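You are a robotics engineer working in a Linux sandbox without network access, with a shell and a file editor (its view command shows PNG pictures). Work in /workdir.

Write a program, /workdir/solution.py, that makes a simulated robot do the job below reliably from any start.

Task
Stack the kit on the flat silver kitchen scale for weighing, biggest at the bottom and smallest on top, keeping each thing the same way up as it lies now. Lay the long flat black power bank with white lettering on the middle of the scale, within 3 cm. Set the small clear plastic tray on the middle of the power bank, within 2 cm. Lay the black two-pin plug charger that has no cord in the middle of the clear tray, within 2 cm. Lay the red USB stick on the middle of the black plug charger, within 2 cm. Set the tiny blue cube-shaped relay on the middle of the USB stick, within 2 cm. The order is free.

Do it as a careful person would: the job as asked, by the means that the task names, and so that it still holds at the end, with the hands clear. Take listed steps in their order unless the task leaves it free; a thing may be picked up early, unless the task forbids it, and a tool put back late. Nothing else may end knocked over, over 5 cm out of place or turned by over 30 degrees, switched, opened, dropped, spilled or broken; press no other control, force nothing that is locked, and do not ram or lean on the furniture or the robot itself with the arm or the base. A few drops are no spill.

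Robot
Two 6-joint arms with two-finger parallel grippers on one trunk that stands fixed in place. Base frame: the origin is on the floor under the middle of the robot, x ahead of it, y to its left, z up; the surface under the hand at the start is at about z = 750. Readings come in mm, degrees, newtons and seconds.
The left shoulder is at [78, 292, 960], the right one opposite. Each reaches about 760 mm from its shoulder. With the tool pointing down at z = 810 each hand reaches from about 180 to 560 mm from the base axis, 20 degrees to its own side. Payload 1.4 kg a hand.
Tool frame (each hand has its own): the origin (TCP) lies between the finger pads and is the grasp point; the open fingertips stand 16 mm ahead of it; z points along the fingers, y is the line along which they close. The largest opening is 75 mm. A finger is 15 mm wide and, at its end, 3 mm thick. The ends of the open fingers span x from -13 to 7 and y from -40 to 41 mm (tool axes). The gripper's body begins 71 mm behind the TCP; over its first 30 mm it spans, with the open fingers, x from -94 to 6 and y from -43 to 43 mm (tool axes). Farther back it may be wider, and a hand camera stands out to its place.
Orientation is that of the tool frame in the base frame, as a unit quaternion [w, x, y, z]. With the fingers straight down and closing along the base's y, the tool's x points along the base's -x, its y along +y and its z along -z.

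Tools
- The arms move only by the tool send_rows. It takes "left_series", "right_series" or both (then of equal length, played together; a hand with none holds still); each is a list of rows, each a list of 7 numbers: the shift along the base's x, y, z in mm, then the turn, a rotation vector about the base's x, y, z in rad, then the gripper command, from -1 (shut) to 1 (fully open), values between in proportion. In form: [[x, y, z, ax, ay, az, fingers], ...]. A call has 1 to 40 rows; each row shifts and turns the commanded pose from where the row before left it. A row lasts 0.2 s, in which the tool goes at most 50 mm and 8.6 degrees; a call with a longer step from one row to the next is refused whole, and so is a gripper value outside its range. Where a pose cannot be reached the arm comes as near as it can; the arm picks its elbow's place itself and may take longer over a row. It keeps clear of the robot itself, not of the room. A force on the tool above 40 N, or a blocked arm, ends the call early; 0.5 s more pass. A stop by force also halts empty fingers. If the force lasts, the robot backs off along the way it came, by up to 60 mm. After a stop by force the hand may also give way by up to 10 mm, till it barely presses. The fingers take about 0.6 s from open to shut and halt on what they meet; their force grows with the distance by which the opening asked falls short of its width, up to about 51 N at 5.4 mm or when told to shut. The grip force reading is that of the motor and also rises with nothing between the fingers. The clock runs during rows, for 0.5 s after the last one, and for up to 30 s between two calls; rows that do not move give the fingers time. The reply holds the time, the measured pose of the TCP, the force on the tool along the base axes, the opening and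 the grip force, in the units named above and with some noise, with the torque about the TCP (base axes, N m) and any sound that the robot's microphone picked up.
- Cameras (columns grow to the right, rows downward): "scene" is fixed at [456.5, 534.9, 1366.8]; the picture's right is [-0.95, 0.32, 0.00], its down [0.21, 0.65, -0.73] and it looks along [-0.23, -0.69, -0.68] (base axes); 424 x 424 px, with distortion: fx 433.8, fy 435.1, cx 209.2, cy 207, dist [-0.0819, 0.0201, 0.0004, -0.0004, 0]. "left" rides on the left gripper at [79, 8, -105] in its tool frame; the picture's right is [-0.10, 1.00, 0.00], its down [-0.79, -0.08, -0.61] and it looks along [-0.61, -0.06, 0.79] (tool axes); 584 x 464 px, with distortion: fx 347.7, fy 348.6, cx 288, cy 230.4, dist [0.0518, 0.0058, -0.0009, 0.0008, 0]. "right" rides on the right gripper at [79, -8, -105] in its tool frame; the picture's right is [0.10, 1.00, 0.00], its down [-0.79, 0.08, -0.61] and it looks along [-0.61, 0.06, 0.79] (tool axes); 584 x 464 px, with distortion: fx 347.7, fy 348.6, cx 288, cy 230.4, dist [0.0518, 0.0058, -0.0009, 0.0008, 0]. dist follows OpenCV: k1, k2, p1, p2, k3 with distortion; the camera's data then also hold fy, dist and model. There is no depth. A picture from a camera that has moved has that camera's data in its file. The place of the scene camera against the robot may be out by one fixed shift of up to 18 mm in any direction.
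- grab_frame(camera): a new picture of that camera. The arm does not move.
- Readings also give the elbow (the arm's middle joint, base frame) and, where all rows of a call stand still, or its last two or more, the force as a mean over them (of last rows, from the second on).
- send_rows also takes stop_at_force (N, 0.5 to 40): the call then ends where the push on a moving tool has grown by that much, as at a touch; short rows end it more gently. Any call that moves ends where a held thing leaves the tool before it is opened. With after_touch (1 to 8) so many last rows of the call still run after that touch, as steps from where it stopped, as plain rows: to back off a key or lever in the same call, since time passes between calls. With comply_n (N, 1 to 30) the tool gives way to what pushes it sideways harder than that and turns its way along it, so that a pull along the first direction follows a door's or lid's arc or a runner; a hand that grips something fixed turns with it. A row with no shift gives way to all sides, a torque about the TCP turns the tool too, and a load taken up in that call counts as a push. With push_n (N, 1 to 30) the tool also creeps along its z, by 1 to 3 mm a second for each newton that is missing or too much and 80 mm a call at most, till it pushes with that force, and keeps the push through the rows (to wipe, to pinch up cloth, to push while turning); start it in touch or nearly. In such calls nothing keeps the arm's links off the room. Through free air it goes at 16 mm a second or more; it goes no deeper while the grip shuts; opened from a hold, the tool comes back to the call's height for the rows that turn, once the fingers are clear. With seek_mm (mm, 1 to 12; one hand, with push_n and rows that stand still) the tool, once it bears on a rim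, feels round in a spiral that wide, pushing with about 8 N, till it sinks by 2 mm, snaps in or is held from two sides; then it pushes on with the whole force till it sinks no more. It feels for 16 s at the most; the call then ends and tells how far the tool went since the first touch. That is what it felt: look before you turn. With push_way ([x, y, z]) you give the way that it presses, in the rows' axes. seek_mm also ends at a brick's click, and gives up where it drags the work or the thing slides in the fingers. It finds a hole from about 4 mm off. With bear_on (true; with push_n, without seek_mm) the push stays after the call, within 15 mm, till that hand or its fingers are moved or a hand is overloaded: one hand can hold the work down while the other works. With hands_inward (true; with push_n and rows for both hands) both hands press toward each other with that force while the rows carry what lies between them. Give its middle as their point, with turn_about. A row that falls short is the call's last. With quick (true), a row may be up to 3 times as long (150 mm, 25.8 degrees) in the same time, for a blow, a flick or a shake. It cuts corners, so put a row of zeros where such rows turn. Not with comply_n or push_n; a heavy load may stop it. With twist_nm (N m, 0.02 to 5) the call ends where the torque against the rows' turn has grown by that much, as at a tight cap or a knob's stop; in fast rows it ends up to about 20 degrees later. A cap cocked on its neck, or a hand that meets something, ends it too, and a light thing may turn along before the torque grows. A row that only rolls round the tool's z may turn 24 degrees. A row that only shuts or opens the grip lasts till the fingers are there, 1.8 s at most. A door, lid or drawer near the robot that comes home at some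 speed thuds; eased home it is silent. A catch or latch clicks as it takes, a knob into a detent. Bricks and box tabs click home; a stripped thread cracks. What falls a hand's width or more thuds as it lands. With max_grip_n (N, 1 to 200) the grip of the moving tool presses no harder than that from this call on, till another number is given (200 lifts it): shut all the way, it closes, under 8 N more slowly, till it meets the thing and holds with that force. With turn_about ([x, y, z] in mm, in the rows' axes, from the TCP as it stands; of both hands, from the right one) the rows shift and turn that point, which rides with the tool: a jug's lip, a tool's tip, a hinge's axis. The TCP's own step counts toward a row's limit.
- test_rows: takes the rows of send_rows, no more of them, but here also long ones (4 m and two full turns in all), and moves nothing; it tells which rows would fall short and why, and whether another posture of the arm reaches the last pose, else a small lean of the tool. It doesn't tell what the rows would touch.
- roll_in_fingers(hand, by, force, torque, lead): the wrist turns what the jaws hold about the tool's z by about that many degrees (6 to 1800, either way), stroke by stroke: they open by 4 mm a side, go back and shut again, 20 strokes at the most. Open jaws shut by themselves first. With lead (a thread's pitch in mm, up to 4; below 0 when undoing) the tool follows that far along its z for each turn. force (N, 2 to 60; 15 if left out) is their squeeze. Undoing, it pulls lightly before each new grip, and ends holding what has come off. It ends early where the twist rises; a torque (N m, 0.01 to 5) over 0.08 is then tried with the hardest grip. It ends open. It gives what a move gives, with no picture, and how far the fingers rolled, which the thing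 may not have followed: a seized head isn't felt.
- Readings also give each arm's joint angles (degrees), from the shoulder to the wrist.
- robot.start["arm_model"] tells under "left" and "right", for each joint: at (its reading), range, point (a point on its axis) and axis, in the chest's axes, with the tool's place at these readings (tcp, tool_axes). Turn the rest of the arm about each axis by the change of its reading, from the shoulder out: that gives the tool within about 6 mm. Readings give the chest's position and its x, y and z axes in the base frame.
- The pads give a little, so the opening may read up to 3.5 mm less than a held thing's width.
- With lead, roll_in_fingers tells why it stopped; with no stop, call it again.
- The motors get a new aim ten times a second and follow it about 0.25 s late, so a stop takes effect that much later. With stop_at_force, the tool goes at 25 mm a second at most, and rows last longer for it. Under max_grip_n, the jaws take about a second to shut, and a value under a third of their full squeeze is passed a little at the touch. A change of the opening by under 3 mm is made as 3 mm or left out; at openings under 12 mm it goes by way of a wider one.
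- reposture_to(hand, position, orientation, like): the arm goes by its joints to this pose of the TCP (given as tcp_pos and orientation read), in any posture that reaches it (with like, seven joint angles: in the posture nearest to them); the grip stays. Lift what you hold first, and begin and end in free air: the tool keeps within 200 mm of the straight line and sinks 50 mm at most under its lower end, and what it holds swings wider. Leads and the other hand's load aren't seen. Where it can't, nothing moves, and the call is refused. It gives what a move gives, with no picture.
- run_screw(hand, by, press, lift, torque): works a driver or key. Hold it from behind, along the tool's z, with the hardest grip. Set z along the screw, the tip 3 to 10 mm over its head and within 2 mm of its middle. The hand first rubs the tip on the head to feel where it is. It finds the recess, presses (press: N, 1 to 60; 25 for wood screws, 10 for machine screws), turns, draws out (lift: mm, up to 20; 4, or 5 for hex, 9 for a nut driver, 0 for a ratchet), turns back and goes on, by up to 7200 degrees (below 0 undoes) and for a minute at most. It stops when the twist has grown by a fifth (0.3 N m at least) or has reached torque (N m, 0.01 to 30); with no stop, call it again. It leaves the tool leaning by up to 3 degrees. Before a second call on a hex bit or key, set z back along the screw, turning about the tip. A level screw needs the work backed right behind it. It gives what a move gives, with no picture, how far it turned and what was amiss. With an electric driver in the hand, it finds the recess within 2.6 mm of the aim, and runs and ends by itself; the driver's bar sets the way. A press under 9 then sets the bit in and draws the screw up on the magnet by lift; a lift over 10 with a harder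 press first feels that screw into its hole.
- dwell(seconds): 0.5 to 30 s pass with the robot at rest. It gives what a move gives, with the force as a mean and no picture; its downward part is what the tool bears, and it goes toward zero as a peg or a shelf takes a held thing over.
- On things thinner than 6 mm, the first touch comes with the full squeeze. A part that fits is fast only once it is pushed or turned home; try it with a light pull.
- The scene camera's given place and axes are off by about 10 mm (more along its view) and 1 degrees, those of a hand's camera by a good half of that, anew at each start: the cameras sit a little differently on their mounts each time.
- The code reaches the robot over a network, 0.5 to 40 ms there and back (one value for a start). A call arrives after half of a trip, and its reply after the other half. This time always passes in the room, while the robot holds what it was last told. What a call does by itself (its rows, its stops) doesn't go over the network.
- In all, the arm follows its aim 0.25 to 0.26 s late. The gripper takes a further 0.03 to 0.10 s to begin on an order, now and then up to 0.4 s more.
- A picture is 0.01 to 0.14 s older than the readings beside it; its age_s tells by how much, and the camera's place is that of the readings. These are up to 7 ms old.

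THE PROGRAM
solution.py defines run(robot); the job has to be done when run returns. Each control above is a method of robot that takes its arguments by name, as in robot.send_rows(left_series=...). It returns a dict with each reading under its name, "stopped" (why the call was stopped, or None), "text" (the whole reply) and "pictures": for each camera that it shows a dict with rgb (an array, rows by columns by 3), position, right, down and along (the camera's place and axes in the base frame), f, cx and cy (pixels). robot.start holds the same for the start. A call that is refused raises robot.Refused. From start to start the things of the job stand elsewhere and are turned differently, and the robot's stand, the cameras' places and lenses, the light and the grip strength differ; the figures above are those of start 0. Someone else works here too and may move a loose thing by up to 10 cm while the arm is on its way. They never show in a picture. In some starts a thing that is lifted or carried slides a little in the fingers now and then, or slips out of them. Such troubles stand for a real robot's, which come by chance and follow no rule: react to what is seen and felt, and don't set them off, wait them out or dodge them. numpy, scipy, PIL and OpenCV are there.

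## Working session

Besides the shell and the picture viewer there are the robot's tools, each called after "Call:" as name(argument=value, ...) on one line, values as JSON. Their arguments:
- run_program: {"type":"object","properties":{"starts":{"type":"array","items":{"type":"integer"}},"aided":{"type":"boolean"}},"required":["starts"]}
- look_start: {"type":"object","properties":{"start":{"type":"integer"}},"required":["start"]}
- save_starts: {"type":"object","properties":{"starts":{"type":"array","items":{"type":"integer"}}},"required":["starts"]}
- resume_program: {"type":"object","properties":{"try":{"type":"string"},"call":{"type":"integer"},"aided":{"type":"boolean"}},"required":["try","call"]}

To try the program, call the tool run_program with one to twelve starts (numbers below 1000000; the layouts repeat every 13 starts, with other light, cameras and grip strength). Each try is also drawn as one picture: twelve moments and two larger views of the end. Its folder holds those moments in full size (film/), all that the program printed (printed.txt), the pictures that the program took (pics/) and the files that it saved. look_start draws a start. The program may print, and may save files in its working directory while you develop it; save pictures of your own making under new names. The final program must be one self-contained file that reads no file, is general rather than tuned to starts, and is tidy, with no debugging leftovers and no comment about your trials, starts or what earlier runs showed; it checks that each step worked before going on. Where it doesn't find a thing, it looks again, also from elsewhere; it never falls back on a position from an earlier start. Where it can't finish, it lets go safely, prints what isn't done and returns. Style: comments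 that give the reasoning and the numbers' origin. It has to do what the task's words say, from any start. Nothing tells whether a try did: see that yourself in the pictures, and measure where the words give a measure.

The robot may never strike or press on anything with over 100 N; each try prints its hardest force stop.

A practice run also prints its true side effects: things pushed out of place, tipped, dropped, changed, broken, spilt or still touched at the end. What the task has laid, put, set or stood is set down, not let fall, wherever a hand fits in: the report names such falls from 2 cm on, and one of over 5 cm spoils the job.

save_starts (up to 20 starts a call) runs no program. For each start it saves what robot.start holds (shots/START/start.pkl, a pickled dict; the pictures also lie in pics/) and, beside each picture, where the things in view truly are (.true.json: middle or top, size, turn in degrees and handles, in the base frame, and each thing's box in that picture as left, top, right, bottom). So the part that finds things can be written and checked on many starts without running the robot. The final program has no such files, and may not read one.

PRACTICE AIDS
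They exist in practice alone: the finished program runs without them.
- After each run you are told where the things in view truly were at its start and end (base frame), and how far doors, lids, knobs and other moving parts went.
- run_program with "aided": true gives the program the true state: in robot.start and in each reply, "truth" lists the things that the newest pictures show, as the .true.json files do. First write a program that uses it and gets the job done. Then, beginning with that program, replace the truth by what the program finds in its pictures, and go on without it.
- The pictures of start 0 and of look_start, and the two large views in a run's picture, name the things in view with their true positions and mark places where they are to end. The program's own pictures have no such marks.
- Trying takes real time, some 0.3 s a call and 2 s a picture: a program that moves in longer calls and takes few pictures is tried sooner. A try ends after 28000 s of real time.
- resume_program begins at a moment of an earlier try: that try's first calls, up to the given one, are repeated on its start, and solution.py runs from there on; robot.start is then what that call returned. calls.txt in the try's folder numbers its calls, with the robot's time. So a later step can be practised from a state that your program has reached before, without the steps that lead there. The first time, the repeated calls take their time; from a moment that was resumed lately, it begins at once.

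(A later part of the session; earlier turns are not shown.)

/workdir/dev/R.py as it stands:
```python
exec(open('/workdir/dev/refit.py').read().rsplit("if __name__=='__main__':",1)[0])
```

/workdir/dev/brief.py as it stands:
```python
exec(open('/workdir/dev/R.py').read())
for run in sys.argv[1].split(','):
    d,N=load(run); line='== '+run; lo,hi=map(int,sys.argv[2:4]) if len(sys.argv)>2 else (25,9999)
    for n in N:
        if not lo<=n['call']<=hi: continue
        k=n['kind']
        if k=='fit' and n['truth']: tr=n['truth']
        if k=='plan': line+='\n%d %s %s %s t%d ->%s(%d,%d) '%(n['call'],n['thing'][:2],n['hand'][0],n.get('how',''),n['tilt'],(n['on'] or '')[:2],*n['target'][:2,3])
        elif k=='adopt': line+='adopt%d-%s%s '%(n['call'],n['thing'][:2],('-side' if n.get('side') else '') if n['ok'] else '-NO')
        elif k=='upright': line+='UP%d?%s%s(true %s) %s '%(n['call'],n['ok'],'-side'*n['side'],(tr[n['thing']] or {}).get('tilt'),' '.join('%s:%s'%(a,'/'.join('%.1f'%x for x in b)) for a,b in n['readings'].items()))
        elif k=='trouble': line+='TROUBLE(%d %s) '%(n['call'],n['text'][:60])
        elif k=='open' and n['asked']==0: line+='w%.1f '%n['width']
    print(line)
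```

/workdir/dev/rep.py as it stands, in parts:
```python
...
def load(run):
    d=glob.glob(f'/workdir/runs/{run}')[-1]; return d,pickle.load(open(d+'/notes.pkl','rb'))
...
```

Call:
run_program(starts=[66,72,75,119,123,124,125,126,127,128,129,130], aided=true)

```text
start 66: the program ran to its end; ended at 590 s after 300 calls; force stops 0; side effects: none; picture: runs/023_start66/film.png
truly, at the start (base frame, mm): power bank middle [380.0, 60.0, 758.0], turned -90.0 degrees; kitchen scale middle [380.0, -120.0, 759.0], turned -90.0 degrees; small clear tray middle [440.0, 200.0, 762.0], turned -90.0 degrees; plug charger middle [320.0, 180.0, 762.0], turned -90.0 degrees; usb stick middle [300.0, 290.0, 754.0], turned -90.0 degrees; relay middle [410.0, 310.0, 758.0], turned -90.0 degrees; kitchen scale tare button middle [294.0, -175.0, 769.0], slid to -0.0 (shut 0.0, open 2.0); wide clear box lid middle [375.0, 581.0, 928.0], turned -89.0 degrees; circuit board middle [555.0, -445.0, 762.0], turned -86.0 degrees; steel dish middle [582.0, -320.0, 766.0], turned -90.0 degrees; wide clear box middle [375.0, 581.0, 850.0], turned -89.0 degrees; cell charger middle [575.0, -185.0, 764.0], turned -95.0 degrees; charger switch middle [610.0, -222.0, 774.0], turned to -0.0 degrees (shut 0.0, open 40.0); keypad double zero key middle [544.0, 352.0, 770.0], slid to -0.0 (shut 0.0, open 3.0); keypad dot key middle [544.0, 371.0, 770.0], slid to -0.0 (shut 0.0, open 3.0); keypad zero key middle [544.0, 400.0, 770.0], slid to -0.0 (shut 0.0, open 3.0)
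truly, at the end (base frame, mm): power bank middle [381.0, -120.0, 776.0], turned -90.0 degrees; kitchen scale middle [380.0, -120.0, 759.0], turned -90.0 degrees; small clear tray middle [381.0, -120.0, 796.0], turned 180.0 degrees; plug charger middle [378.0, -119.0, 800.0], turned 180.0 degrees; usb stick middle [378.0, -120.0, 816.0], turned 180.0 degrees; relay middle [383.0, -120.0, 829.0], turned -180.0 degrees; wide clear box lid middle [375.0, 581.0, 928.0], turned -89.0 degrees; wide clear box middle [375.0, 581.0, 850.0], turned -89.0 degrees; kitchen scale tare button middle [294.0, -175.0, 769.0], slid to -0.0 (shut 0.0, open 2.0); circuit board middle [555.0, -445.0, 762.0], turned -86.0 degrees; pliers middle [550.0, 225.0, 758.0], turned -76.0 degrees
truly, parts that move: kitchen scale tare button slides from 0 (shut) to 2 (open) mm: -0 at the start, -0 to -0 on the way, -0 at the end; charger switch turns from 0 (shut) to 40 (open) degrees: -0 at the start, -0 to -0 on the way, -0 at the end; keypad double zero key slides from 0 (shut) to 3 (open) mm: -0 at the start, -0 to -0 on the way, -0 at the end; keypad dot key slides from 0 (shut) to 3 (open) mm: -0 at the start, -0 to -0 on the way, -0 at the end; keypad zero key slides from 0 (shut) to 3 (open) mm: -0 at the start, -0 to -0 on the way, -0 at the end; test button slides from 0 (shut) to 3 (open) mm: -0 at the start, -0 to -0 on the way, -0 at the end; forward arrow key slides from 0 (shut) to 3 (open) mm: -0 at the start, -0 to -0 on the way, -0 at the end; keypad three key slides from 0 (shut) to 3 (open) mm: -0 at the start, -0 to -0 on the way, -0 at the end

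start 72: the program ran to its end; ended at 621 s after 331 calls; force stops 0; side effects: none; picture: runs/023_start72/film.png
truly, at the start (base frame, mm): power bank middle [379.0, 63.0, 758.0], turned -90.0 degrees; kitchen scale middle [414.0, -127.0, 759.0], turned 108.0 degrees; small clear tray middle [477.0, 183.0, 762.0], turned -90.0 degrees; plug charger middle [355.0, 175.0, 762.0], turned -90.0 degrees; usb stick middle [304.0, 256.0, 754.0], turned -90.0 degrees; relay middle [514.0, 378.0, 758.0], turned 24.0 degrees; wide clear box lid middle [425.0, 581.0, 928.0], turned -89.0 degrees; wide clear box middle [425.0, 581.0, 850.0], turned -89.0 degrees; keypad double zero key middle [594.0, 352.0, 770.0], slid to -0.0 (shut 0.0, open 3.0); circuit board middle [605.0, -445.0, 762.0], turned -86.0 degrees; pliers middle [600.0, 225.0, 758.0], turned -76.0 degrees; keypad dot key middle [594.0, 371.0, 770.0], slid to -0.0 (shut 0.0, open 3.0); keypad zero key middle [594.0, 400.0, 770.0], slid to -0.0 (shut 0.0, open 3.0); keypad ok key middle [613.0, 353.0, 770.0], slid to -0.0 (shut 0.0, open 3.0); steel dish middle [632.0, -320.0, 766.0], turned -90.0 degrees; keypad three key middle [613.0, 372.0, 770.0], slid to -0.0 (shut 0.0, open 3.0)
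truly, at the end (base frame, mm): power bank middle [415.0, -127.0, 776.0], turned -72.0 degrees; kitchen scale middle [414.0, -127.0, 759.0], turned 108.0 degrees; small clear tray middle [414.0, -124.0, 796.0], turned 18.0 degrees; plug charger middle [416.0, -120.0, 800.0], turned 19.0 degrees; usb stick middle [410.0, -122.0, 816.0], turned -161.0 degrees; relay middle [413.0, -121.0, 829.0], turned 109.0 degrees; wide clear box lid middle [425.0, 581.0, 928.0], turned -89.0 degrees; wide clear box middle [425.0, 581.0, 850.0], turned -89.0 degrees
truly, parts that move: keypad double zero key slides from 0 (shut) to 3 (open) mm: -0 at the start, -0 to -0 on the way, -0 at the end; keypad dot key slides from 0 (shut) to 3 (open) mm: -0 at the start, -0 to -0 on the way, -0 at the end; keypad zero key slides from 0 (shut) to 3 (open) mm: -0 at the start, -0 to -0 on the way, -0 at the end; keypad ok key slides from 0 (shut) to 3 (open) mm: -0 at the start, -0 to -0 on the way, -0 at the end; keypad three key slides from 0 (shut) to 3 (open) mm: -0 at the start, -0 to -0 on the way, -0 at the end; kitchen scale tare button slides from 0 (shut) to 2 (open) mm: -0 at the start, -0 to -0 on the way, -0 at the end; charger switch turns from 0 (shut) to 40 (open) degrees: -0 at the start, -0 to -0 on the way, -0 at the end; forward arrow key slides from 0 (shut) to 3 (open) mm: -0 at the start, -0 to -0 on the way, -0 at the end

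start 75: the program ran to its end; ended at 517 s after 271 calls; force stops 0; side effects: none; picture: runs/023_start75/film.png
truly, at the start (base frame, mm): power bank middle [370.0, 25.0, 758.0], turned -90.0 degrees; kitchen scale middle [424.0, -223.0, 759.0], turned 95.0 degrees; small clear tray middle [512.0, 192.0, 762.0], turned -90.0 degrees; plug charger middle [320.0, 239.0, 762.0], turned -90.0 degrees; usb stick middle [293.0, 163.0, 754.0], turned -90.0 degrees; relay middle [426.0, 247.0, 758.0], turned -33.0 degrees; circuit board middle [605.0, -445.0, 762.0], turned -86.0 degrees; steel dish middle [632.0, -320.0, 766.0], turned -90.0 degrees; kitchen scale tare button middle [505.0, -161.0, 769.0], slid to -0.0 (shut 0.0, open 2.0); wide clear box middle [425.0, 581.0, 850.0], turned -89.0 degrees; keypad double zero key middle [594.0, 352.0, 770.0], slid to -0.0 (shut 0.0, open 3.0); keypad dot key middle [594.0, 371.0, 770.0], slid to -0.0 (shut 0.0, open 3.0); pliers middle [600.0, 225.0, 758.0], turned -76.0 degrees; keypad zero key middle [594.0, 400.0, 770.0], slid to -0.0 (shut 0.0, open 3.0); keypad ok key middle [613.0, 353.0, 770.0], slid to -0.0 (shut 0.0, open 3.0); keypad three key middle [613.0, 372.0, 770.0], slid to -0.0 (shut 0.0, open 3.0)
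truly, at the end (base frame, mm): power bank middle [424.0, -223.0, 776.0], turned -86.0 degrees; kitchen scale middle [424.0, -223.0, 759.0], turned 95.0 degrees; small clear tray middle [422.0, -222.0, 796.0], turned -176.0 degrees; plug charger middle [419.0, -222.0, 800.0], turned -176.0 degrees; usb stick middle [419.0, -222.0, 816.0], turned -176.0 degrees; relay middle [422.0, -223.0, 829.0], turned -86.0 degrees; wide clear box middle [425.0, 581.0, 850.0], turned -89.0 degrees
truly, parts that move: kitchen scale tare button slides from 0 (shut) to 2 (open) mm: -0 at the start, -0 to -0 on the way, -0 at the end; keypad double zero key slides from 0 (shut) to 3 (open) mm: -0 at the start, -0 to -0 on the way, -0 at the end; keypad dot key slides from 0 (shut) to 3 (open) mm: -0 at the start, -0 to -0 on the way, -0 at the end; keypad zero key slides from 0 (shut) to 3 (open) mm: -0 at the start, -0 to -0 on the way, -0 at the end; keypad ok key slides from 0 (shut) to 3 (open) mm: -0 at the start, -0 to -0 on the way, -0 at the end; keypad three key slides from 0 (shut) to 3 (open) mm: -0 at the start, -0 to -0 on the way, -0 at the end; charger switch turns from 0 (shut) to 40 (open) degrees: -0 at the start, -0 to -0 on the way, -0 at the end; test button slides from 0 (shut) to 3 (open) mm: -0 at the start, -0 to -0 on the way, -0 at the end

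start 119: the program ran to its end; ended at 691 s after 366 calls; force stops 1, the hardest at 40 N; side effects: none; picture: runs/023_start119/film.png
truly, at the start (base frame, mm): power bank middle [529.0, 56.0, 758.0], turned -90.0 degrees; kitchen scale middle [447.0, -156.0, 759.0], turned -41.0 degrees; small clear tray middle [488.0, 214.0, 762.0], turned -90.0 degrees; plug charger middle [371.0, 106.0, 762.0], turned -90.0 degrees; usb stick middle [403.0, 270.0, 754.0], turned -90.0 degrees; relay middle [427.0, 424.0, 758.0], turned -88.0 degrees; kitchen scale tare button middle [433.0, -257.0, 769.0], slid to -0.0 (shut 0.0, open 2.0); circuit board middle [655.0, -445.0, 762.0], turned -86.0 degrees; steel dish middle [682.0, -320.0, 766.0], turned -90.0 degrees; wide clear box lid middle [475.0, 581.0, 928.0], turned -89.0 degrees; cell charger middle [675.0, -185.0, 764.0], turned -95.0 degrees; charger switch middle [710.0, -222.0, 774.0], turned to -0.0 degrees (shut 0.0, open 40.0); circuit board middle [765.0, -425.0, 762.0], turned -103.0 degrees; solder reel middle [735.0, -525.0, 773.0], turned -90.0 degrees; solder reel stand middle [760.0, -525.0, 775.0], turned -83.0 degrees; brass wool pot middle [645.0, -710.0, 768.0], turned -90.0 degrees
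truly, at the end (base frame, mm): power bank middle [448.0, -158.0, 776.0], turned -131.0 degrees; kitchen scale middle [447.0, -156.0, 759.0], turned -41.0 degrees; small clear tray middle [448.0, -158.0, 796.0], turned 139.0 degrees; plug charger middle [450.0, -159.0, 800.0], turned -41.0 degrees; usb stick middle [445.0, -156.0, 816.0], turned 139.0 degrees; relay middle [448.0, -160.0, 829.0], turned 139.0 degrees; wide clear box lid middle [475.0, 581.0, 928.0], turned -89.0 degrees; kitchen scale tare button middle [433.0, -257.0, 769.0], slid to -0.0 (shut 0.0, open 2.0); wide clear box middle [475.0, 581.0, 850.0], turned -89.0 degrees
truly, parts that move: kitchen scale tare button slides from 0 (shut) to 2 (open) mm: -0 at the start, -0 to -0 on the way, -0 at the end; charger switch turns from 0 (shut) to 40 (open) degrees: -0 at the start, -0 to -0 on the way, -0 at the end; keypad double zero key slides from 0 (shut) to 3 (open) mm: -0 at the start, -0 to -0 on the way, -0 at the end; keypad dot key slides from 0 (shut) to 3 (open) mm: -0 at the start, -0 to -0 on the way, -0 at the end; keypad ok key slides from 0 (shut) to 3 (open) mm: -0 at the start, -0 to -0 on the way, -0 at the end; keypad zero key slides from 0 (shut) to 3 (open) mm: -0 at the start, -0 to -0 on the way, -0 at the end; keypad three key slides from 0 (shut) to 3 (open) mm: -0 at the start, -0 to -0 on the way, -0 at the end; forward arrow key slides from 0 (shut) to 3 (open) mm: -0 at the start, -0 to -0 on the way, -0 at the end
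Trouble: the left arm stopped: stopped in row 11 (left hand): the held thing left the tool; the commanded pose is now the measured one
Trouble: the right arm stopped: stopped in row 6 (right hand): the held thing left the tool; the commanded pose is now the measured one
Trouble: the left arm stopped: stopped in row 1 (left hand): the force on the tool passed its limit at 40 N (the readings are from after the stop); the commanded pose is now the measured one

start 123: the program ran to its end; ended at 673 s after 362 calls; force stops 0; side effects: none; picture: runs/023_start123/film.png
truly, at the start (base frame, mm): power bank middle [517.0, 69.0, 758.0], turned -90.0 degrees; kitchen scale middle [451.0, -206.0, 759.0], turned 7.0 degrees; small clear tray middle [557.0, 197.0, 762.0], turned -90.0 degrees; plug charger middle [396.0, 90.0, 762.0], turned -90.0 degrees; usb stick middle [454.0, 345.0, 754.0], turned -90.0 degrees; relay middle [629.0, 247.0, 758.0], turned 58.0 degrees; kitchen scale tare button middle [516.0, -285.0, 769.0], slid to -0.0 (shut 0.0, open 2.0); wide clear box lid middle [525.0, 531.0, 928.0], turned -89.0 degrees; circuit board middle [705.0, -495.0, 762.0], turned -86.0 degrees; steel dish middle [732.0, -370.0, 766.0], turned -90.0 degrees; wide clear box middle [525.0, 531.0, 850.0], turned -89.0 degrees; cell charger middle [725.0, -235.0, 764.0], turned -95.0 degrees; charger switch middle [760.0, -272.0, 774.0], turned to -0.0 degrees (shut 0.0, open 40.0); keypad double zero key middle [694.0, 302.0, 770.0], slid to -0.0 (shut 0.0, open 3.0); pliers middle [700.0, 175.0, 758.0], turned -76.0 degrees; keypad dot key middle [694.0, 321.0, 770.0], slid to -0.0 (shut 0.0, open 3.0)
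truly, at the end (base frame, mm): power bank middle [453.0, -206.0, 776.0], turned -83.0 degrees; kitchen scale middle [451.0, -206.0, 759.0], turned 7.0 degrees; small clear tray middle [455.0, -205.0, 796.0], turned 7.0 degrees; plug charger middle [459.0, -205.0, 800.0], turned 7.0 degrees; usb stick middle [459.0, -205.0, 816.0], turned 7.0 degrees; relay middle [457.0, -207.0, 829.0], turned -83.0 degrees; wide clear box lid middle [525.0, 531.0, 928.0], turned -89.0 degrees; kitchen scale tare button middle [516.0, -285.0, 769.0], slid to -0.0 (shut 0.0, open 2.0); wide clear box middle [525.0, 531.0, 850.0], turned -89.0 degrees
truly, parts that move: kitchen scale tare button slides from 0 (shut) to 2 (open) mm: -0 at the start, -0 to -0 on the way, -0 at the end; charger switch turns from 0 (shut) to 40 (open) degrees: -0 at the start, -0 to -0 on the way, -0 at the end; keypad double zero key slides from 0 (shut) to 3 (open) mm: -0 at the start, -0 to -0 on the way, -0 at the end; keypad dot key slides from 0 (shut) to 3 (open) mm: -0 at the start, -0 to -0 on the way, -0 at the end; keypad zero key slides from 0 (shut) to 3 (open) mm: -0 at the start, -0 to -0 on the way, -0 at the end; keypad ok key slides from 0 (shut) to 3 (open) mm: -0 at the start, -0 to -0 on the way, -0 at the end; keypad three key slides from 0 (shut) to 3 (open) mm: -0 at the start, -0 to -0 on the way, -0 at the end; keypad two key slides from 0 (shut) to 3 (open) mm: -0 at the start, -0 to -0 on the way, -0 at the end
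Trouble: the power bank lies otherwise than was planned for

start 124: the program ran to its end; ended at 597 s after 316 calls; force stops 0; side effects: none; picture: runs/023_start124/film.png
truly, at the start (base frame, mm): power bank middle [379.0, 63.0, 758.0], turned -90.0 degrees; kitchen scale middle [414.0, -127.0, 759.0], turned 108.0 degrees; small clear tray middle [477.0, 183.0, 762.0], turned -90.0 degrees; plug charger middle [355.0, 175.0, 762.0], turned -90.0 degrees; usb stick middle [304.0, 256.0, 754.0], turned -90.0 degrees; relay middle [514.0, 378.0, 758.0], turned 24.0 degrees; circuit board middle [605.0, -445.0, 762.0], turned -86.0 degrees; wide clear box lid middle [425.0, 581.0, 928.0], turned -89.0 degrees; steel dish middle [632.0, -320.0, 766.0], turned -90.0 degrees; wide clear box middle [425.0, 581.0, 850.0], turned -89.0 degrees; keypad double zero key middle [594.0, 352.0, 770.0], slid to -0.0 (shut 0.0, open 3.0); keypad dot key middle [594.0, 371.0, 770.0], slid to -0.0 (shut 0.0, open 3.0); keypad zero key middle [594.0, 400.0, 770.0], slid to -0.0 (shut 0.0, open 3.0); charger switch middle [660.0, -222.0, 774.0], turned to -0.0 degrees (shut 0.0, open 40.0); cell charger middle [625.0, -185.0, 764.0], turned -95.0 degrees; forward arrow key middle [593.0, 433.0, 770.0], slid to -0.0 (shut 0.0, open 3.0)
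truly, at the end (base frame, mm): power bank middle [415.0, -126.0, 776.0], turned -72.0 degrees; kitchen scale middle [414.0, -127.0, 759.0], turned 108.0 degrees; small clear tray middle [415.0, -126.0, 796.0], turned 18.0 degrees; plug charger middle [418.0, -125.0, 800.0], turned 18.0 degrees; usb stick middle [410.0, -129.0, 816.0], turned -162.0 degrees; relay middle [412.0, -129.0, 829.0], turned -71.0 degrees; wide clear box lid middle [425.0, 581.0, 928.0], turned -89.0 degrees; wide clear box middle [425.0, 581.0, 850.0], turned -89.0 degrees
truly, parts that move: keypad double zero key slides from 0 (shut) to 3 (open) mm: -0 at the start, -0 to -0 on the way, -0 at the end; keypad dot key slides from 0 (shut) to 3 (open) mm: -0 at the start, -0 to -0 on the way, -0 at the end; keypad zero key slides from 0 (shut) to 3 (open) mm: -0 at the start, -0 to -0 on the way, -0 at the end; charger switch turns from 0 (shut) to 40 (open) degrees: -0 at the start, -0 to -0 on the way, -0 at the end; forward arrow key slides from 0 (shut) to 3 (open) mm: -0 at the start, -0 to -0 on the way, -0 at the end; kitchen scale tare button slides from 0 (shut) to 2 (open) mm: -0 at the start, -0 to -0 on the way, -0 at the end; keypad ok key slides from 0 (shut) to 3 (open) mm: -0 at the start, -0 to -0 on the way, -0 at the end; keypad three key slides from 0 (shut) to 3 (open) mm: -0 at the start, -0 to -0 on the way, -0 at the end

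start 125: the program ran to its end; ended at 740 s after 407 calls; force stops 0; side effects: none; picture: runs/023_start125/film.png
truly, at the start (base frame, mm): power bank middle [380.0, -40.0, 758.0], turned -90.0 degrees; kitchen scale middle [380.0, -220.0, 759.0], turned -90.0 degrees; small clear tray middle [440.0, 100.0, 762.0], turned -90.0 degrees; plug charger middle [320.0, 80.0, 762.0], turned -90.0 degrees; usb stick middle [300.0, 190.0, 754.0], turned -90.0 degrees; relay middle [410.0, 210.0, 758.0], turned -90.0 degrees; kitchen scale tare button middle [294.0, -275.0, 769.0], slid to -0.0 (shut 0.0, open 2.0); rechargeable cell middle [567.0, -77.0, 761.0], turned -106.0 degrees; rechargeable cell middle [574.0, -53.0, 761.0], turned -100.0 degrees; rechargeable cell middle [575.0, -24.0, 761.0], turned -104.0 degrees; cell tray middle [576.0, -39.0, 755.0], turned -101.0 degrees; test button middle [577.0, -189.0, 769.0], slid to -0.0 (shut 0.0, open 3.0); wide clear box lid middle [375.0, 481.0, 928.0], turned -89.0 degrees; cell tester middle [582.0, -168.0, 764.0], turned -81.0 degrees; rechargeable cell middle [587.0, -1.0, 761.0], turned -97.0 degrees; pliers middle [550.0, 125.0, 758.0], turned -76.0 degrees
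truly, at the end (base frame, mm): power bank middle [380.0, -223.0, 776.0], turned 180.0 degrees; kitchen scale middle [380.0, -220.0, 759.0], turned -90.0 degrees; small clear tray middle [382.0, -224.0, 796.0], turned -91.0 degrees; plug charger middle [383.0, -227.0, 800.0], turned -90.0 degrees; usb stick middle [382.0, -221.0, 816.0], turned 91.0 degrees; relay middle [382.0, -224.0, 829.0], turned 91.0 degrees; wide clear box lid middle [375.0, 481.0, 928.0], turned -89.0 degrees; wide clear box middle [375.0, 481.0, 850.0], turned -89.0 degrees; kitchen scale tare button middle [294.0, -275.0, 769.0], slid to -0.0 (shut 0.0, open 2.0); long light string middle [411.0, 629.0, 964.0]; down arrow key middle [543.0, 352.0, 770.0], slid to -0.0 (shut 0.0, open 3.0); forward arrow key middle [543.0, 333.0, 770.0], slid to -0.0 (shut 0.0, open 3.0); keypad zero key middle [544.0, 300.0, 770.0], slid to -0.0 (shut 0.0, open 3.0); keypad dot key middle [544.0, 271.0, 770.0], slid to -0.0 (shut 0.0, open 3.0); keypad double zero key middle [544.0, 252.0, 770.0], slid to -0.0 (shut 0.0, open 3.0); keypad one key middle [562.0, 310.0, 770.0], slid to -0.0 (shut 0.0, open 3.0)
truly, parts that move: kitchen scale tare button slides from 0 (shut) to 2 (open) mm: -0 at the start, -0 to -0 on the way, -0 at the end; test button slides from 0 (shut) to 3 (open) mm: -0 at the start, -0 to -0 on the way, -0 at the end; down arrow key slides from 0 (shut) to 3 (open) mm: -0 at the start, -0 to -0 on the way, -0 at the end; forward arrow key slides from 0 (shut) to 3 (open) mm: -0 at the start, -0 to -0 on the way, -0 at the end; keypad zero key slides from 0 (shut) to 3 (open) mm: -0 at the start, -0 to -0 on the way, -0 at the end; keypad dot key slides from 0 (shut) to 3 (open)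 mm: -0 at the start, -0 to -0 on the way, -0 at the end; keypad double zero key slides from 0 (shut) to 3 (open) mm: -0 at the start, -0 to -0 on the way, -0 at the end; keypad one key slides from 0 (shut) to 3 (open) mm: -0 at the start, -0 to -0 on the way, -0 at the end
Trouble: the right arm stopped: stopped in row 6 (right hand): the held thing left the tool; the commanded pose is now the measured one
Trouble: the right arm stopped: stopped in row 6 (right hand): the held thing left the tool; the commanded pose is now the measured one
Trouble: the right arm stopped: stopped in row 10 (right hand): the held thing left the tool; the commanded pose is now the measured one
Trouble: the right arm stopped: stopped in row 10 (right hand): the held thing left the tool; the commanded pose is now the measured one

start 126: the program ran to its end; ended at 505 s after 254 calls; force stops 0; side effects: none; picture: runs/023_start126/film.png
truly, at the start (base frame, mm): power bank middle [430.0, -40.0, 758.0], turned -90.0 degrees; kitchen scale middle [430.0, -220.0, 759.0], turned -90.0 degrees; small clear tray middle [490.0, 100.0, 762.0], turned -90.0 degrees; plug charger middle [370.0, 80.0, 762.0], turned -90.0 degrees; usb stick middle [350.0, 190.0, 754.0], turned -90.0 degrees; relay middle [460.0, 210.0, 758.0], turned -90.0 degrees; kitchen scale tare button middle [344.0, -275.0, 769.0], slid to -0.0 (shut 0.0, open 2.0); pliers middle [600.0, 125.0, 758.0], turned -76.0 degrees; keypad double zero key middle [594.0, 252.0, 770.0], slid to -0.0 (shut 0.0, open 3.0); circuit board middle [605.0, -545.0, 762.0], turned -86.0 degrees; steel dish middle [632.0, -420.0, 766.0], turned -90.0 degrees; wide clear box middle [425.0, 481.0, 850.0], turned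 -89.0 degrees; keypad dot key middle [594.0, 271.0, 770.0], slid to -0.0 (shut 0.0, open 3.0); keypad zero key middle [594.0, 300.0, 770.0], slid to -0.0 (shut 0.0, open 3.0); keypad ok key middle [613.0, 253.0, 770.0], slid to -0.0 (shut 0.0, open 3.0); cell charger middle [625.0, -285.0, 764.0], turned -95.0 degrees
truly, at the end (base frame, mm): power bank middle [429.0, -222.0, 776.0], turned 180.0 degrees; kitchen scale middle [430.0, -220.0, 759.0], turned -90.0 degrees; small clear tray middle [429.0, -222.0, 796.0], turned -90.0 degrees; plug charger middle [430.0, -226.0, 800.0], turned -90.0 degrees; usb stick middle [430.0, -226.0, 816.0], turned -90.0 degrees; relay middle [430.0, -223.0, 829.0], turned -90.0 degrees; kitchen scale tare button middle [344.0, -275.0, 769.0], slid to -0.0 (shut 0.0, open 2.0); wide clear box middle [425.0, 481.0, 850.0], turned -89.0 degrees
truly, parts that move: kitchen scale tare button slides from 0 (shut) to 2 (open) mm: -0 at the start, -0 to -0 on the way, -0 at the end; keypad double zero key slides from 0 (shut) to 3 (open) mm: -0 at the start, -0 to -0 on the way, -0 at the end; keypad dot key slides from 0 (shut) to 3 (open) mm: -0 at the start, -0 to -0 on the way, -0 at the end; keypad zero key slides from 0 (shut) to 3 (open) mm: -0 at the start, -0 to -0 on the way, -0 at the end; keypad ok key slides from 0 (shut) to 3 (open) mm: -0 at the start, -0 to -0 on the way, -0 at the end; charger switch turns from 0 (shut) to 40 (open) degrees: -0 at the start, -0 to -0 on the way, -0 at the end; keypad three key slides from 0 (shut) to 3 (open) mm: -0 at the start, -0 to -0 on the way, -0 at the end; keypad two key slides from 0 (shut) to 3 (open) mm: -0 at the start, -0 to -0 on the way, -0 at the end
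Trouble: the clear tray is not where it was

start 127: the program ran to its end; ended at 812 s after 448 calls; force stops 0; side effects: none; picture: runs/023_start127/film.png
truly, at the start (base frame, mm): power bank middle [370.0, 25.0, 758.0], turned -90.0 degrees; kitchen scale middle [424.0, -223.0, 759.0], turned 95.0 degrees; small clear tray middle [512.0, 192.0, 762.0], turned -90.0 degrees; plug charger middle [320.0, 239.0, 762.0], turned -90.0 degrees; usb stick middle [293.0, 163.0, 754.0], turned -90.0 degrees; relay middle [426.0, 247.0, 758.0], turned -33.0 degrees; circuit board middle [605.0, -445.0, 762.0], turned -86.0 degrees; steel dish middle [632.0, -320.0, 766.0], turned -90.0 degrees; kitchen scale tare button middle [505.0, -161.0, 769.0], slid to -0.0 (shut 0.0, open 2.0); wide clear box lid middle [425.0, 581.0, 928.0], turned -89.0 degrees; circuit board middle [715.0, -425.0, 762.0], turned -103.0 degrees; charger switch middle [660.0, -222.0, 774.0], turned to -0.0 degrees (shut 0.0, open 40.0); solder reel middle [685.0, -525.0, 773.0], turned -90.0 degrees; cell charger middle [625.0, -185.0, 764.0], turned -95.0 degrees; pliers middle [600.0, 225.0, 758.0], turned -76.0 degrees; solder reel stand middle [710.0, -525.0, 775.0], turned -83.0 degrees
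truly, at the end (base frame, mm): power bank middle [423.0, -227.0, 776.0], turned -175.0 degrees; kitchen scale middle [424.0, -223.0, 759.0], turned 95.0 degrees; small clear tray middle [422.0, -227.0, 796.0], turned -86.0 degrees; plug charger middle [421.0, -224.0, 800.0], turned 96.0 degrees; usb stick middle [422.0, -232.0, 816.0], turned -84.0 degrees; relay middle [422.0, -230.0, 829.0], turned -84.0 degrees; wide clear box middle [425.0, 581.0, 850.0], turned -89.0 degrees
truly, parts that move: kitchen scale tare button slides from 0 (shut) to 2 (open) mm: -0 at the start, -0 to -0 on the way, -0 at the end; charger switch turns from 0 (shut) to 40 (open) degrees: -0 at the start, -0 to -0 on the way, -0 at the end; keypad double zero key slides from 0 (shut) to 3 (open) mm: -0 at the start, -0 to -0 on the way, -0 at the end; keypad ok key slides from 0 (shut) to 3 (open) mm: -0 at the start, -0 to -0 on the way, -0 at the end; keypad equals key slides from 0 (shut) to 3 (open) mm: -0 at the start, -0 to -0 on the way, -0 at the end; keypad dot key slides from 0 (shut) to 3 (open) mm: -0 at the start, -0 to -0 on the way, -0 at the end; keypad three key slides from 0 (shut) to 3 (open) mm: -0 at the start, -0 to -0 on the way, -0 at the end; keypad zero key slides from 0 (shut) to 3 (open) mm: -0 at the start, -0 to -0 on the way, -0 at the end
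Trouble: the left arm stopped: stopped in row 14 (left hand): the held thing left the tool; the commanded pose is now the measured one
Trouble: the left arm stopped: stopped in row 2 (left hand): the held thing left the tool; the commanded pose is now the measured one
Trouble: the right arm stopped: stopped in row 6 (right hand): the held thing left the tool; the commanded pose is now the measured one

start 128: the program ran to its end; ended at 587 s after 304 calls; force stops 0; side effects: none; picture: runs/023_start128/film.png
truly, at the start (base frame, mm): power bank middle [468.0, -4.0, 758.0], turned -90.0 degrees; kitchen scale middle [379.0, -262.0, 759.0], turned 173.0 degrees; small clear tray middle [465.0, 191.0, 762.0], turned -90.0 degrees; plug charger middle [403.0, 101.0, 762.0], turned -90.0 degrees; usb stick middle [293.0, 299.0, 754.0], turned -90.0 degrees; relay middle [373.0, 303.0, 758.0], turned -65.0 degrees; kitchen scale tare button middle [335.0, -170.0, 769.0], slid to -0.0 (shut 0.0, open 2.0); wide clear box lid middle [425.0, 531.0, 928.0], turned -89.0 degrees; wide clear box middle [425.0, 531.0, 850.0], turned -89.0 degrees; keypad double zero key middle [594.0, 302.0, 770.0], slid to -0.0 (shut 0.0, open 3.0); keypad dot key middle [594.0, 321.0, 770.0], slid to -0.0 (shut 0.0, open 3.0); keypad zero key middle [594.0, 350.0, 770.0], slid to -0.0 (shut 0.0, open 3.0); pliers middle [600.0, 175.0, 758.0], turned -76.0 degrees; forward arrow key middle [593.0, 383.0, 770.0], slid to -0.0 (shut 0.0, open 3.0); keypad ok key middle [613.0, 303.0, 770.0], slid to -0.0 (shut 0.0, open 3.0); circuit board middle [605.0, -495.0, 762.0], turned -86.0 degrees
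truly, at the end (base frame, mm): power bank middle [379.0, -265.0, 776.0], turned 173.0 degrees; kitchen scale middle [379.0, -262.0, 759.0], turned 173.0 degrees; small clear tray middle [379.0, -265.0, 796.0], turned -97.0 degrees; plug charger middle [382.0, -263.0, 800.0], turned 82.0 degrees; usb stick middle [382.0, -264.0, 816.0], turned 83.0 degrees; relay middle [381.0, -266.0, 829.0], turned -98.0 degrees; wide clear box lid middle [425.0, 531.0, 928.0], turned -89.0 degrees; wide clear box middle [425.0, 531.0, 850.0], turned -89.0 degrees; kitchen scale tare button middle [335.0, -170.0, 769.0], slid to -0.0 (shut 0.0, open 2.0); long light string middle [461.0, 679.0, 964.0]
truly, parts that move: kitchen scale tare button slides from 0 (shut) to 2 (open) mm: -0 at the start, -0 to -0 on the way, -0 at the end; keypad double zero key slides from 0 (shut) to 3 (open) mm: -0 at the start, -0 to -0 on the way, -0 at the end; keypad dot key slides from 0 (shut) to 3 (open) mm: -0 at the start, -0 to -0 on the way, -0 at the end; keypad zero key slides from 0 (shut) to 3 (open) mm: -0 at the start, -0 to -0 on the way, -0 at the end; forward arrow key slides from 0 (shut) to 3 (open) mm: -0 at the start, -0 to -0 on the way, -0 at the end; keypad ok key slides from 0 (shut) to 3 (open) mm: -0 at the start, -0 to -0 on the way, -0 at the end; charger switch turns from 0 (shut) to 40 (open) degrees: -0 at the start, -0 to -0 on the way, -0 at the end; keypad three key slides from 0 (shut) to 3 (open) mm: -0 at the start, -0 to -0 on the way, -0 at the end
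Trouble: the power bank is not where it was

start 129: the program ran to its end; ended at 409 s after 210 calls; force stops 0; side effects: none; picture: runs/023_start129/film.png
truly, at the start (base frame, mm): power bank middle [411.0, -225.0, 758.0], turned -90.0 degrees; kitchen scale middle [406.0, -465.0, 759.0], turned 8.0 degrees; small clear tray middle [428.0, 8.0, 762.0], turned -90.0 degrees; plug charger middle [299.0, -115.0, 762.0], turned -90.0 degrees; usb stick middle [324.0, -39.0, 754.0], turned -90.0 degrees; relay middle [470.0, 166.0, 758.0], turned -6.0 degrees; pliers middle [600.0, 25.0, 758.0], turned -76.0 degrees; rechargeable cell middle [617.0, -177.0, 761.0], turned -106.0 degrees; test button middle [627.0, -289.0, 769.0], slid to -0.0 (shut 0.0, open 3.0); cell tester middle [632.0, -268.0, 764.0], turned -81.0 degrees; rechargeable cell middle [624.0, -153.0, 761.0], turned -100.0 degrees; keypad double zero key middle [594.0, 152.0, 770.0], slid to -0.0 (shut 0.0, open 3.0); kitchen scale tare button middle [472.0, -543.0, 769.0], slid to -0.0 (shut 0.0, open 2.0); wide clear box lid middle [425.0, 381.0, 928.0], turned -89.0 degrees; keypad dot key middle [594.0, 171.0, 770.0], slid to -0.0 (shut 0.0, open 3.0); rechargeable cell middle [625.0, -124.0, 761.0], turned -104.0 degrees
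truly, at the end (base frame, mm): power bank middle [407.0, -468.0, 776.0], turned -172.0 degrees; kitchen scale middle [406.0, -465.0, 759.0], turned 8.0 degrees; small clear tray middle [407.0, -468.0, 796.0], turned 97.0 degrees; plug charger middle [408.0, -472.0, 800.0], turned -83.0 degrees; usb stick middle [407.0, -465.0, 816.0], turned 98.0 degrees; relay middle [406.0, -470.0, 829.0], turned -83.0 degrees; wide clear box lid middle [425.0, 381.0, 928.0], turned -89.0 degrees; wide clear box middle [425.0, 381.0, 850.0], turned -89.0 degrees; long light string middle [461.0, 529.0, 964.0]; kitchen scale tare button middle [472.0, -543.0, 769.0], slid to -0.0 (shut 0.0, open 2.0)
truly, parts that move: test button slides from 0 (shut) to 3 (open) mm: -0 at the start, -0 to -0 on the way, -0 at the end; keypad double zero key slides from 0 (shut) to 3 (open) mm: -0 at the start, -0 to -0 on the way, -0 at the end; kitchen scale tare button slides from 0 (shut) to 2 (open) mm: -0 at the start, -0 to -0 on the way, -0 at the end; keypad dot key slides from 0 (shut) to 3 (open) mm: -0 at the start, -0 to -0 on the way, -0 at the end; keypad zero key slides from 0 (shut) to 3 (open) mm: -0 at the start, -0 to -0 on the way, -0 at the end; forward arrow key slides from 0 (shut) to 3 (open) mm: -0 at the start, -0 to -0 on the way, -0 at the end; down arrow key slides from 0 (shut) to 3 (open) mm: -0 at the start, -0 to -0 on the way, -0 at the end; back arrow key slides from 0 (shut) to 3 (open) mm: -0 at the start, -0 to -0 on the way, -0 at the end

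start 130: the program ran to its end; ended at 543 s after 296 calls; force stops 0; side effects: none; picture: runs/023_start130/film.png
truly, at the start (base frame, mm): power bank middle [430.0, -40.0, 758.0], turned -90.0 degrees; kitchen scale middle [430.0, -220.0, 759.0], turned -90.0 degrees; small clear tray middle [490.0, 100.0, 762.0], turned -90.0 degrees; plug charger middle [370.0, 80.0, 762.0], turned -90.0 degrees; usb stick middle [350.0, 190.0, 754.0], turned -90.0 degrees; relay middle [460.0, 210.0, 758.0], turned -90.0 degrees; wide clear box lid middle [425.0, 481.0, 928.0], turned -89.0 degrees; kitchen scale tare button middle [344.0, -275.0, 769.0], slid to -0.0 (shut 0.0, open 2.0); keypad double zero key middle [594.0, 252.0, 770.0], slid to -0.0 (shut 0.0, open 3.0); keypad dot key middle [594.0, 271.0, 770.0], slid to -0.0 (shut 0.0, open 3.0); keypad zero key middle [593.0, 300.0, 770.0], slid to -0.0 (shut 0.0, open 3.0); wide clear box middle [424.0, 481.0, 850.0], turned -89.0 degrees; forward arrow key middle [593.0, 333.0, 770.0], slid to -0.0 (shut 0.0, open 3.0); keypad ok key middle [613.0, 253.0, 770.0], slid to -0.0 (shut 0.0, open 3.0); keypad three key middle [613.0, 272.0, 770.0], slid to -0.0 (shut 0.0, open 3.0); keypad two key middle [613.0, 291.0, 770.0], slid to -0.0 (shut 0.0, open 3.0)
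truly, at the end (base frame, mm): power bank middle [432.0, -219.0, 776.0], turned -90.0 degrees; kitchen scale middle [430.0, -220.0, 759.0], turned -90.0 degrees; small clear tray middle [431.0, -219.0, 796.0], turned 0.0 degrees; plug charger middle [434.0, -218.0, 800.0], turned -1.0 degrees; usb stick middle [434.0, -218.0, 816.0], turned -1.0 degrees; relay middle [430.0, -219.0, 829.0], turned 89.0 degrees; kitchen scale tare button middle [344.0, -275.0, 769.0], slid to -0.0 (shut 0.0, open 2.0); wide clear box middle [424.0, 481.0, 850.0], turned -89.0 degrees
truly, parts that move: kitchen scale tare button slides from 0 (shut) to 2 (open) mm: -0 at the start, -0 to -0 on the way, -0 at the end; keypad double zero key slides from 0 (shut) to 3 (open) mm: -0 at the start, -0 to -0 on the way, -0 at the end; keypad dot key slides from 0 (shut) to 3 (open) mm: -0 at the start, -0 to -0 on the way, -0 at the end; keypad zero key slides from 0 (shut) to 3 (open) mm: -0 at the start, -0 to -0 on the way, -0 at the end; forward arrow key slides from 0 (shut) to 3 (open) mm: -0 at the start, -0 to -0 on the way, -0 at the end; keypad ok key slides from 0 (shut) to 3 (open) mm: -0 at the start, -0 to -0 on the way, -0 at the end; keypad three key slides from 0 (shut) to 3 (open) mm: -0 at the start, -0 to -0 on the way, -0 at the end; keypad two key slides from 0 (shut) to 3 (open) mm: -0 at the start, -0 to -0 on the way, -0 at the end
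```

```bash
cd /workdir && export OMP_NUM_THREADS=1 && cp -r src src_023 && python dev/brief.py 023_start119; grep -n "force on the tool" -B3 -A3 runs/023_start119/calls.txt | cut -c1-260 | head -40
```

```text
== 023_start119w67.4 TROUBLE(38 the left arm stopped: stopped in row 11 (left hand): the hel) adopt46-po 
48 po r carry t6 ->ki(444,-155) w67.6 adopt69-po 
69 po r carry t0 ->ki(444,-155) w67.7 
99 cl l carry t0 ->(410,20) w49.7 
130 cl r carry t6 ->po(445,-155) w49.7 
168 pl r carry t12 ->cl(442,-149) w42.4 
210 US l carry t0 ->(390,0) w17.5 
241 US r carry t0 ->pl(448,-158) w17.5 
268 re l drag t-24 ->(389,370) TROUBLE(285 the left arm stopped: stopped in row 1 (left hand): the forc) TROUBLE(285 the left arm stopped: stopped in row 1 (left hand): the forc) 
288 re l drag t-24 ->(389,370) w18.4 
311 re l carry t0 ->(390,0) w18.5 
338 re r carry t0 ->US(444,-158) w15.1 
```

```bash
cd /workdir && export OMP_NUM_THREADS=1 && python dev/brief.py 023_start125,023_start127,023_start126,023_start128; cat dev/rep.py | head -80
```

```text
== 023_start125w67.7 TROUBLE(36 the right arm stopped: stopped in row 6 (right hand): the he) adopt43-po 
45 po r carry t0 ->ki(377,-222) w67.7 adopt65-po 
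65 po r carry t6 ->ki(377,-222) w67.6 
98 cl l carry t0 ->(390,0) w49.8 
134 cl r carry t0 ->po(376,-226) w49.7 TROUBLE(153 the right arm stopped: stopped in row 10 (right hand): the h) adopt160-cl 
162 cl r carry t0 ->po(377,-227) w49.8 TROUBLE(182 the right arm stopped: stopped in row 10 (right hand): the h) adopt189-cl 
191 cl r carry t6 ->po(376,-227) w49.7 
220 pl r carry t6 ->cl(379,-222) w42.1 
252 US l carry t0 ->(390,0) w17.4 
292 US r carry t0 ->pl(377,-233) w17.5 
324 re l carry t0 ->(390,0) w15.2 
360 re r carry t0 ->US(377,-228) w15.4 
== 023_start127w67.6 
55 cl l carry t0 ->(390,0) w49.6 TROUBLE(79 the left arm stopped: stopped in row 14 (left hand): the hel) adopt86-cl 
86 cl l carry t0 ->(390,0) w49.6 
178 cl r carry t0 ->po(421,-230) w49.6 
204 pl l carry t0 ->(390,0) w42.2 TROUBLE(218 the left arm stopped: stopped in row 2 (left hand): the held) adopt225-pl UP231?True(true 0) top:9.2/10.6/11.8 270:1.7/1.3 0:6.9 180:3.1 
231 pl l carry t6 ->(410,20) w42.0 
259 pl r carry t0 ->cl(421,-237) adopt269-pl w42.2 adopt283-pl UP289?True(true 0) top:4.3/9.0/12.3 90:1.2 180:13.4 0:2.9 
289 pl r carry t0 ->cl(422,-237) w42.2 
336 US r carry t12 ->pl(420,-227) w17.4 
381 re l carry t0 ->(390,0) w15.2 
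414 re r carry t0 ->US(422,-233) w15.2 
== 023_start126w67.6 
57 cl l carry t6 ->(390,-20) adopt63-cl-NO TROUBLE(63 the clear tray is not where it was) adopt68-cl 
68 cl r carry t12 ->po(433,-222) w49.6 
99 pl r carry t6 ->cl(434,-216) w42.2 
130 US l carry t0 ->(390,0) w17.4 
162 US r carry t0 ->pl(434,-218) w17.7 
190 re l carry t6 ->(390,0) w15.2 
217 re r carry t0 ->US(433,-222) w15.2 
== 023_start128adopt29-po-NO TROUBLE(29 the power bank is not where it was) adopt34-po 
34 po r carry t0 ->ki(375,-264) w67.7 
65 cl l carry t0 ->(390,0) w49.6 
98 cl r carry t6 ->po(377,-266) w49.6 
125 pl l carry t0 ->(390,20) w42.5 
154 pl r carry t0 ->cl(374,-273) w42.2 
186 US l carry t0 ->(390,0) w17.3 
218 US r carry t6 ->pl(379,-272) w17.3 
245 re l carry t12 ->(390,0) w18.4 
275 re r carry t6 ->US(380,-268) w15.3 
exec(open('/workdir/dev/h.py').read())
def load(run):
    d=glob.glob(f'/workdir/runs/{run}')[-1]; return d,pickle.load(open(d+'/notes.pkl','rb'))
def report(run,first=0,last=10**9):
    d,N=load(run); line=''
    for n in N:
        if not first<=n['call']<=last: continue
        k=n['kind']
        if k=='plan': print(line); line='%d PLAN %s %s t%d l%d ->%s(%d,%d) '%(n['call'],n['thing'][:2],n['hand'][0]+n.get('how','').replace('carry',''),n['tilt'],n['lean'],(n['on'] or '')[:2],*n['target'][:2,3])
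        elif k=='fit': line+='[%d '%n['call']+' '.join('%s%d/%d'%(t[:2],min(9,b*10),min(9,a*10)) for t,(a,b) in n['report'].items() if a>.25 and (b<.7 or line[line.find('PLAN')+5:][:2]==t[:2]))+'] '
        elif k=='settle': line+='s%d:%.1f '%(n['n'],n['left'])
        elif k=='open': line+='w%.1f '%n['width']
        elif k=='adopt': line+='adopt-%s%s '%(n['thing'][:2],('-side' if n.get('side') else '') if n['ok'] else '-NO')
        elif k=='trouble': line+='TROUBLE(%d %s) '%(n['call'],n['text'])
        elif k=='upright': line+='UP?%s%s %s '%(n['ok'],'-side'*n['side'],n['readings'])
        elif k=='moved': line+='MOVED-%s '%n['thing'][:2]
        elif k=='pick': line+='|| '
        elif k=='end': line+='END %d cpu%d'%(n['call'],n['cpu'])
    print(line)
def pics(run,calls,cols=3,w=584,crop=None,over=True):
    d,N=load(run); L,F=logframes(d+'/log.pkl'); F={f['i']:f for f in F}; ims=[]; things={t.name:t for t in make_things()}
    for c in calls:
        f=F[c]; v=View(f['cam'],f['p'],None); rgb=f['p']['rgb']; im=(255*np.clip(rgb/np.percentile(rgb,99),0,1)**.7).astype(np.uint8); x0,y0,x1,y1=crop or (0,0,*rgb.shape[1::-1]); s=w/(x1-x0)
        im=cv2.resize(im[y0:y1,x0:x1],None,fx=s,fy=s,interpolation=cv2.INTER_CUBIC)
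        for n in [n for n in N if n['kind']=='fit' and n['call']==c][-1:] if over else []:
            for t,P in n['after']['frames'].items():
                B=apply(inverse(n['camera'])@P,(things[t].twin if things[t].twin and any(n['after'].get('sides',[])) else things[t]).body)
                if B[:,2].min()>20:
                    for u in v.outline(B,40)[1]:
                        if abs(u).max()<2000: cv2.circle(im,(int((u[0]+.5-x0)*s),int((u[1]+.5-y0)*s)),1,(0,255,0) if n['report'].get(t,(0,0))[1]>=.5 else (255,0,255),-1)
        cv2.putText(im,str(c),(4,16),0,.55,(255,255,0),1); ims.append(im)
    sheet(ims,cols,'/workdir/view/s.png',w,max(i.shape[0] for i in ims))
if __name__=='__main__':
    a=sys.argv[1:]
    if a[0]=='p': pics(a[1],eval(a[2]),**eval('dict(%s)'%(a[3] if len(a)>3 else '')))
    else:
        for r in a[0].split(','): print('==',r,end=''); report(r,*map(int,a[1:]))
```

```bash
cd /workdir && export OMP_NUM_THREADS=1 && python dev/rep.py 023_start119 266 312; python - <<'E'
import pickle,numpy as np
np.set_printoptions(suppress=True,precision=2,linewidth=200)
L=pickle.load(open('runs/023_start119/log.pkl','rb'))
for i in range(268,312):
    n,k,o=L[i]
    if n=='send_rows':
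        r=np.array(k['left_series']); print(i,len(r),r[:,:3].sum(0),np.degrees(r[:,3:6].sum(0)),o['left_tcp_pos'],o['left_force'],o['left_grip_width'],(o['stopped'] or '')[:30])
    else:
        print(i,n,[(t['name'],t.get('middle')) for t in o.get('truth',[]) if t['name'] in('relay','wide clear box')])
E
python dev/rep.py 023_start127 84 204
```

```text
== 023_start119w75.0 [268 cl6/9] 
268 PLAN re ldrag t-24 l24 ->(389,370) [271 re9/9] w28.0 s0:0.7 [274 re9/9] s0:1.1 [276 re7/8] s8:2.6 TROUBLE(285 the left arm stopped: stopped in row 1 (left hand): the force on the tool passed its limit at 40 N (the readings are from after the stop); the commanded pose is now the measured one) TROUBLE(285 the left arm stopped: stopped in row 1 (left hand): the force on the tool passed its limit at 40 N (the readings are from after the stop); the commanded pose is now the measured one) w28.1 w75.0 
288 PLAN re ldrag t-24 l24 ->(389,370) [290 re6/9] w27.2 s1:0.9 [294 re6/9] s1:0.7 [297 re6/7] s8:2.1 w18.4 || w26.0 w75.0 [311 re9/9] 
311 PLAN re l t0 l0 ->(390,0) w32.8 
268 grab_frame [('relay', None)]
== 023_start127[84 po6/7] [86 ] [86 ] adopt-cl 
86 PLAN cl l t0 l0 ->(390,0) [88 cl7/9] w64.0 s1:1.0 [92 cl7/9] s1:0.6 [95 cl7/9] s2:0.6 w49.6 || [100 cl4/6] [102 cl4/6] s8:5.2 [112 cl4/6] s8:9.4 [122 cl3/6] s4:12.9 s8:4.6 [136 cl3/6] s8:9.3 [146 cl3/6] s4:12.9 s8:4.6 [160 cl3/6] s8:9.2 MOVED-cl [170 cl7/7] s4:5.2 w60.4 w75.0 [178 cl9/9] 
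178 PLAN cl r t0 l0 ->po(421,-230) [181 cl8/9] w64.0 s0:0.6 [184 cl7/9] s0:0.5 [186 cl7/9] s1:0.9 w49.6 || [190 cl7/6] [192 cl7/6] s0:1.0 [194 cl7/6] s0:0.5 [196 cl7/6] s4:1.6 w60.6 w74.6 [204 cl6/9] 
204 PLAN pl l t0 l0 ->(390,0) Traceback (most recent call last):
  File "<stdin>", line 7, in <module>
KeyError: 'left_series'
```

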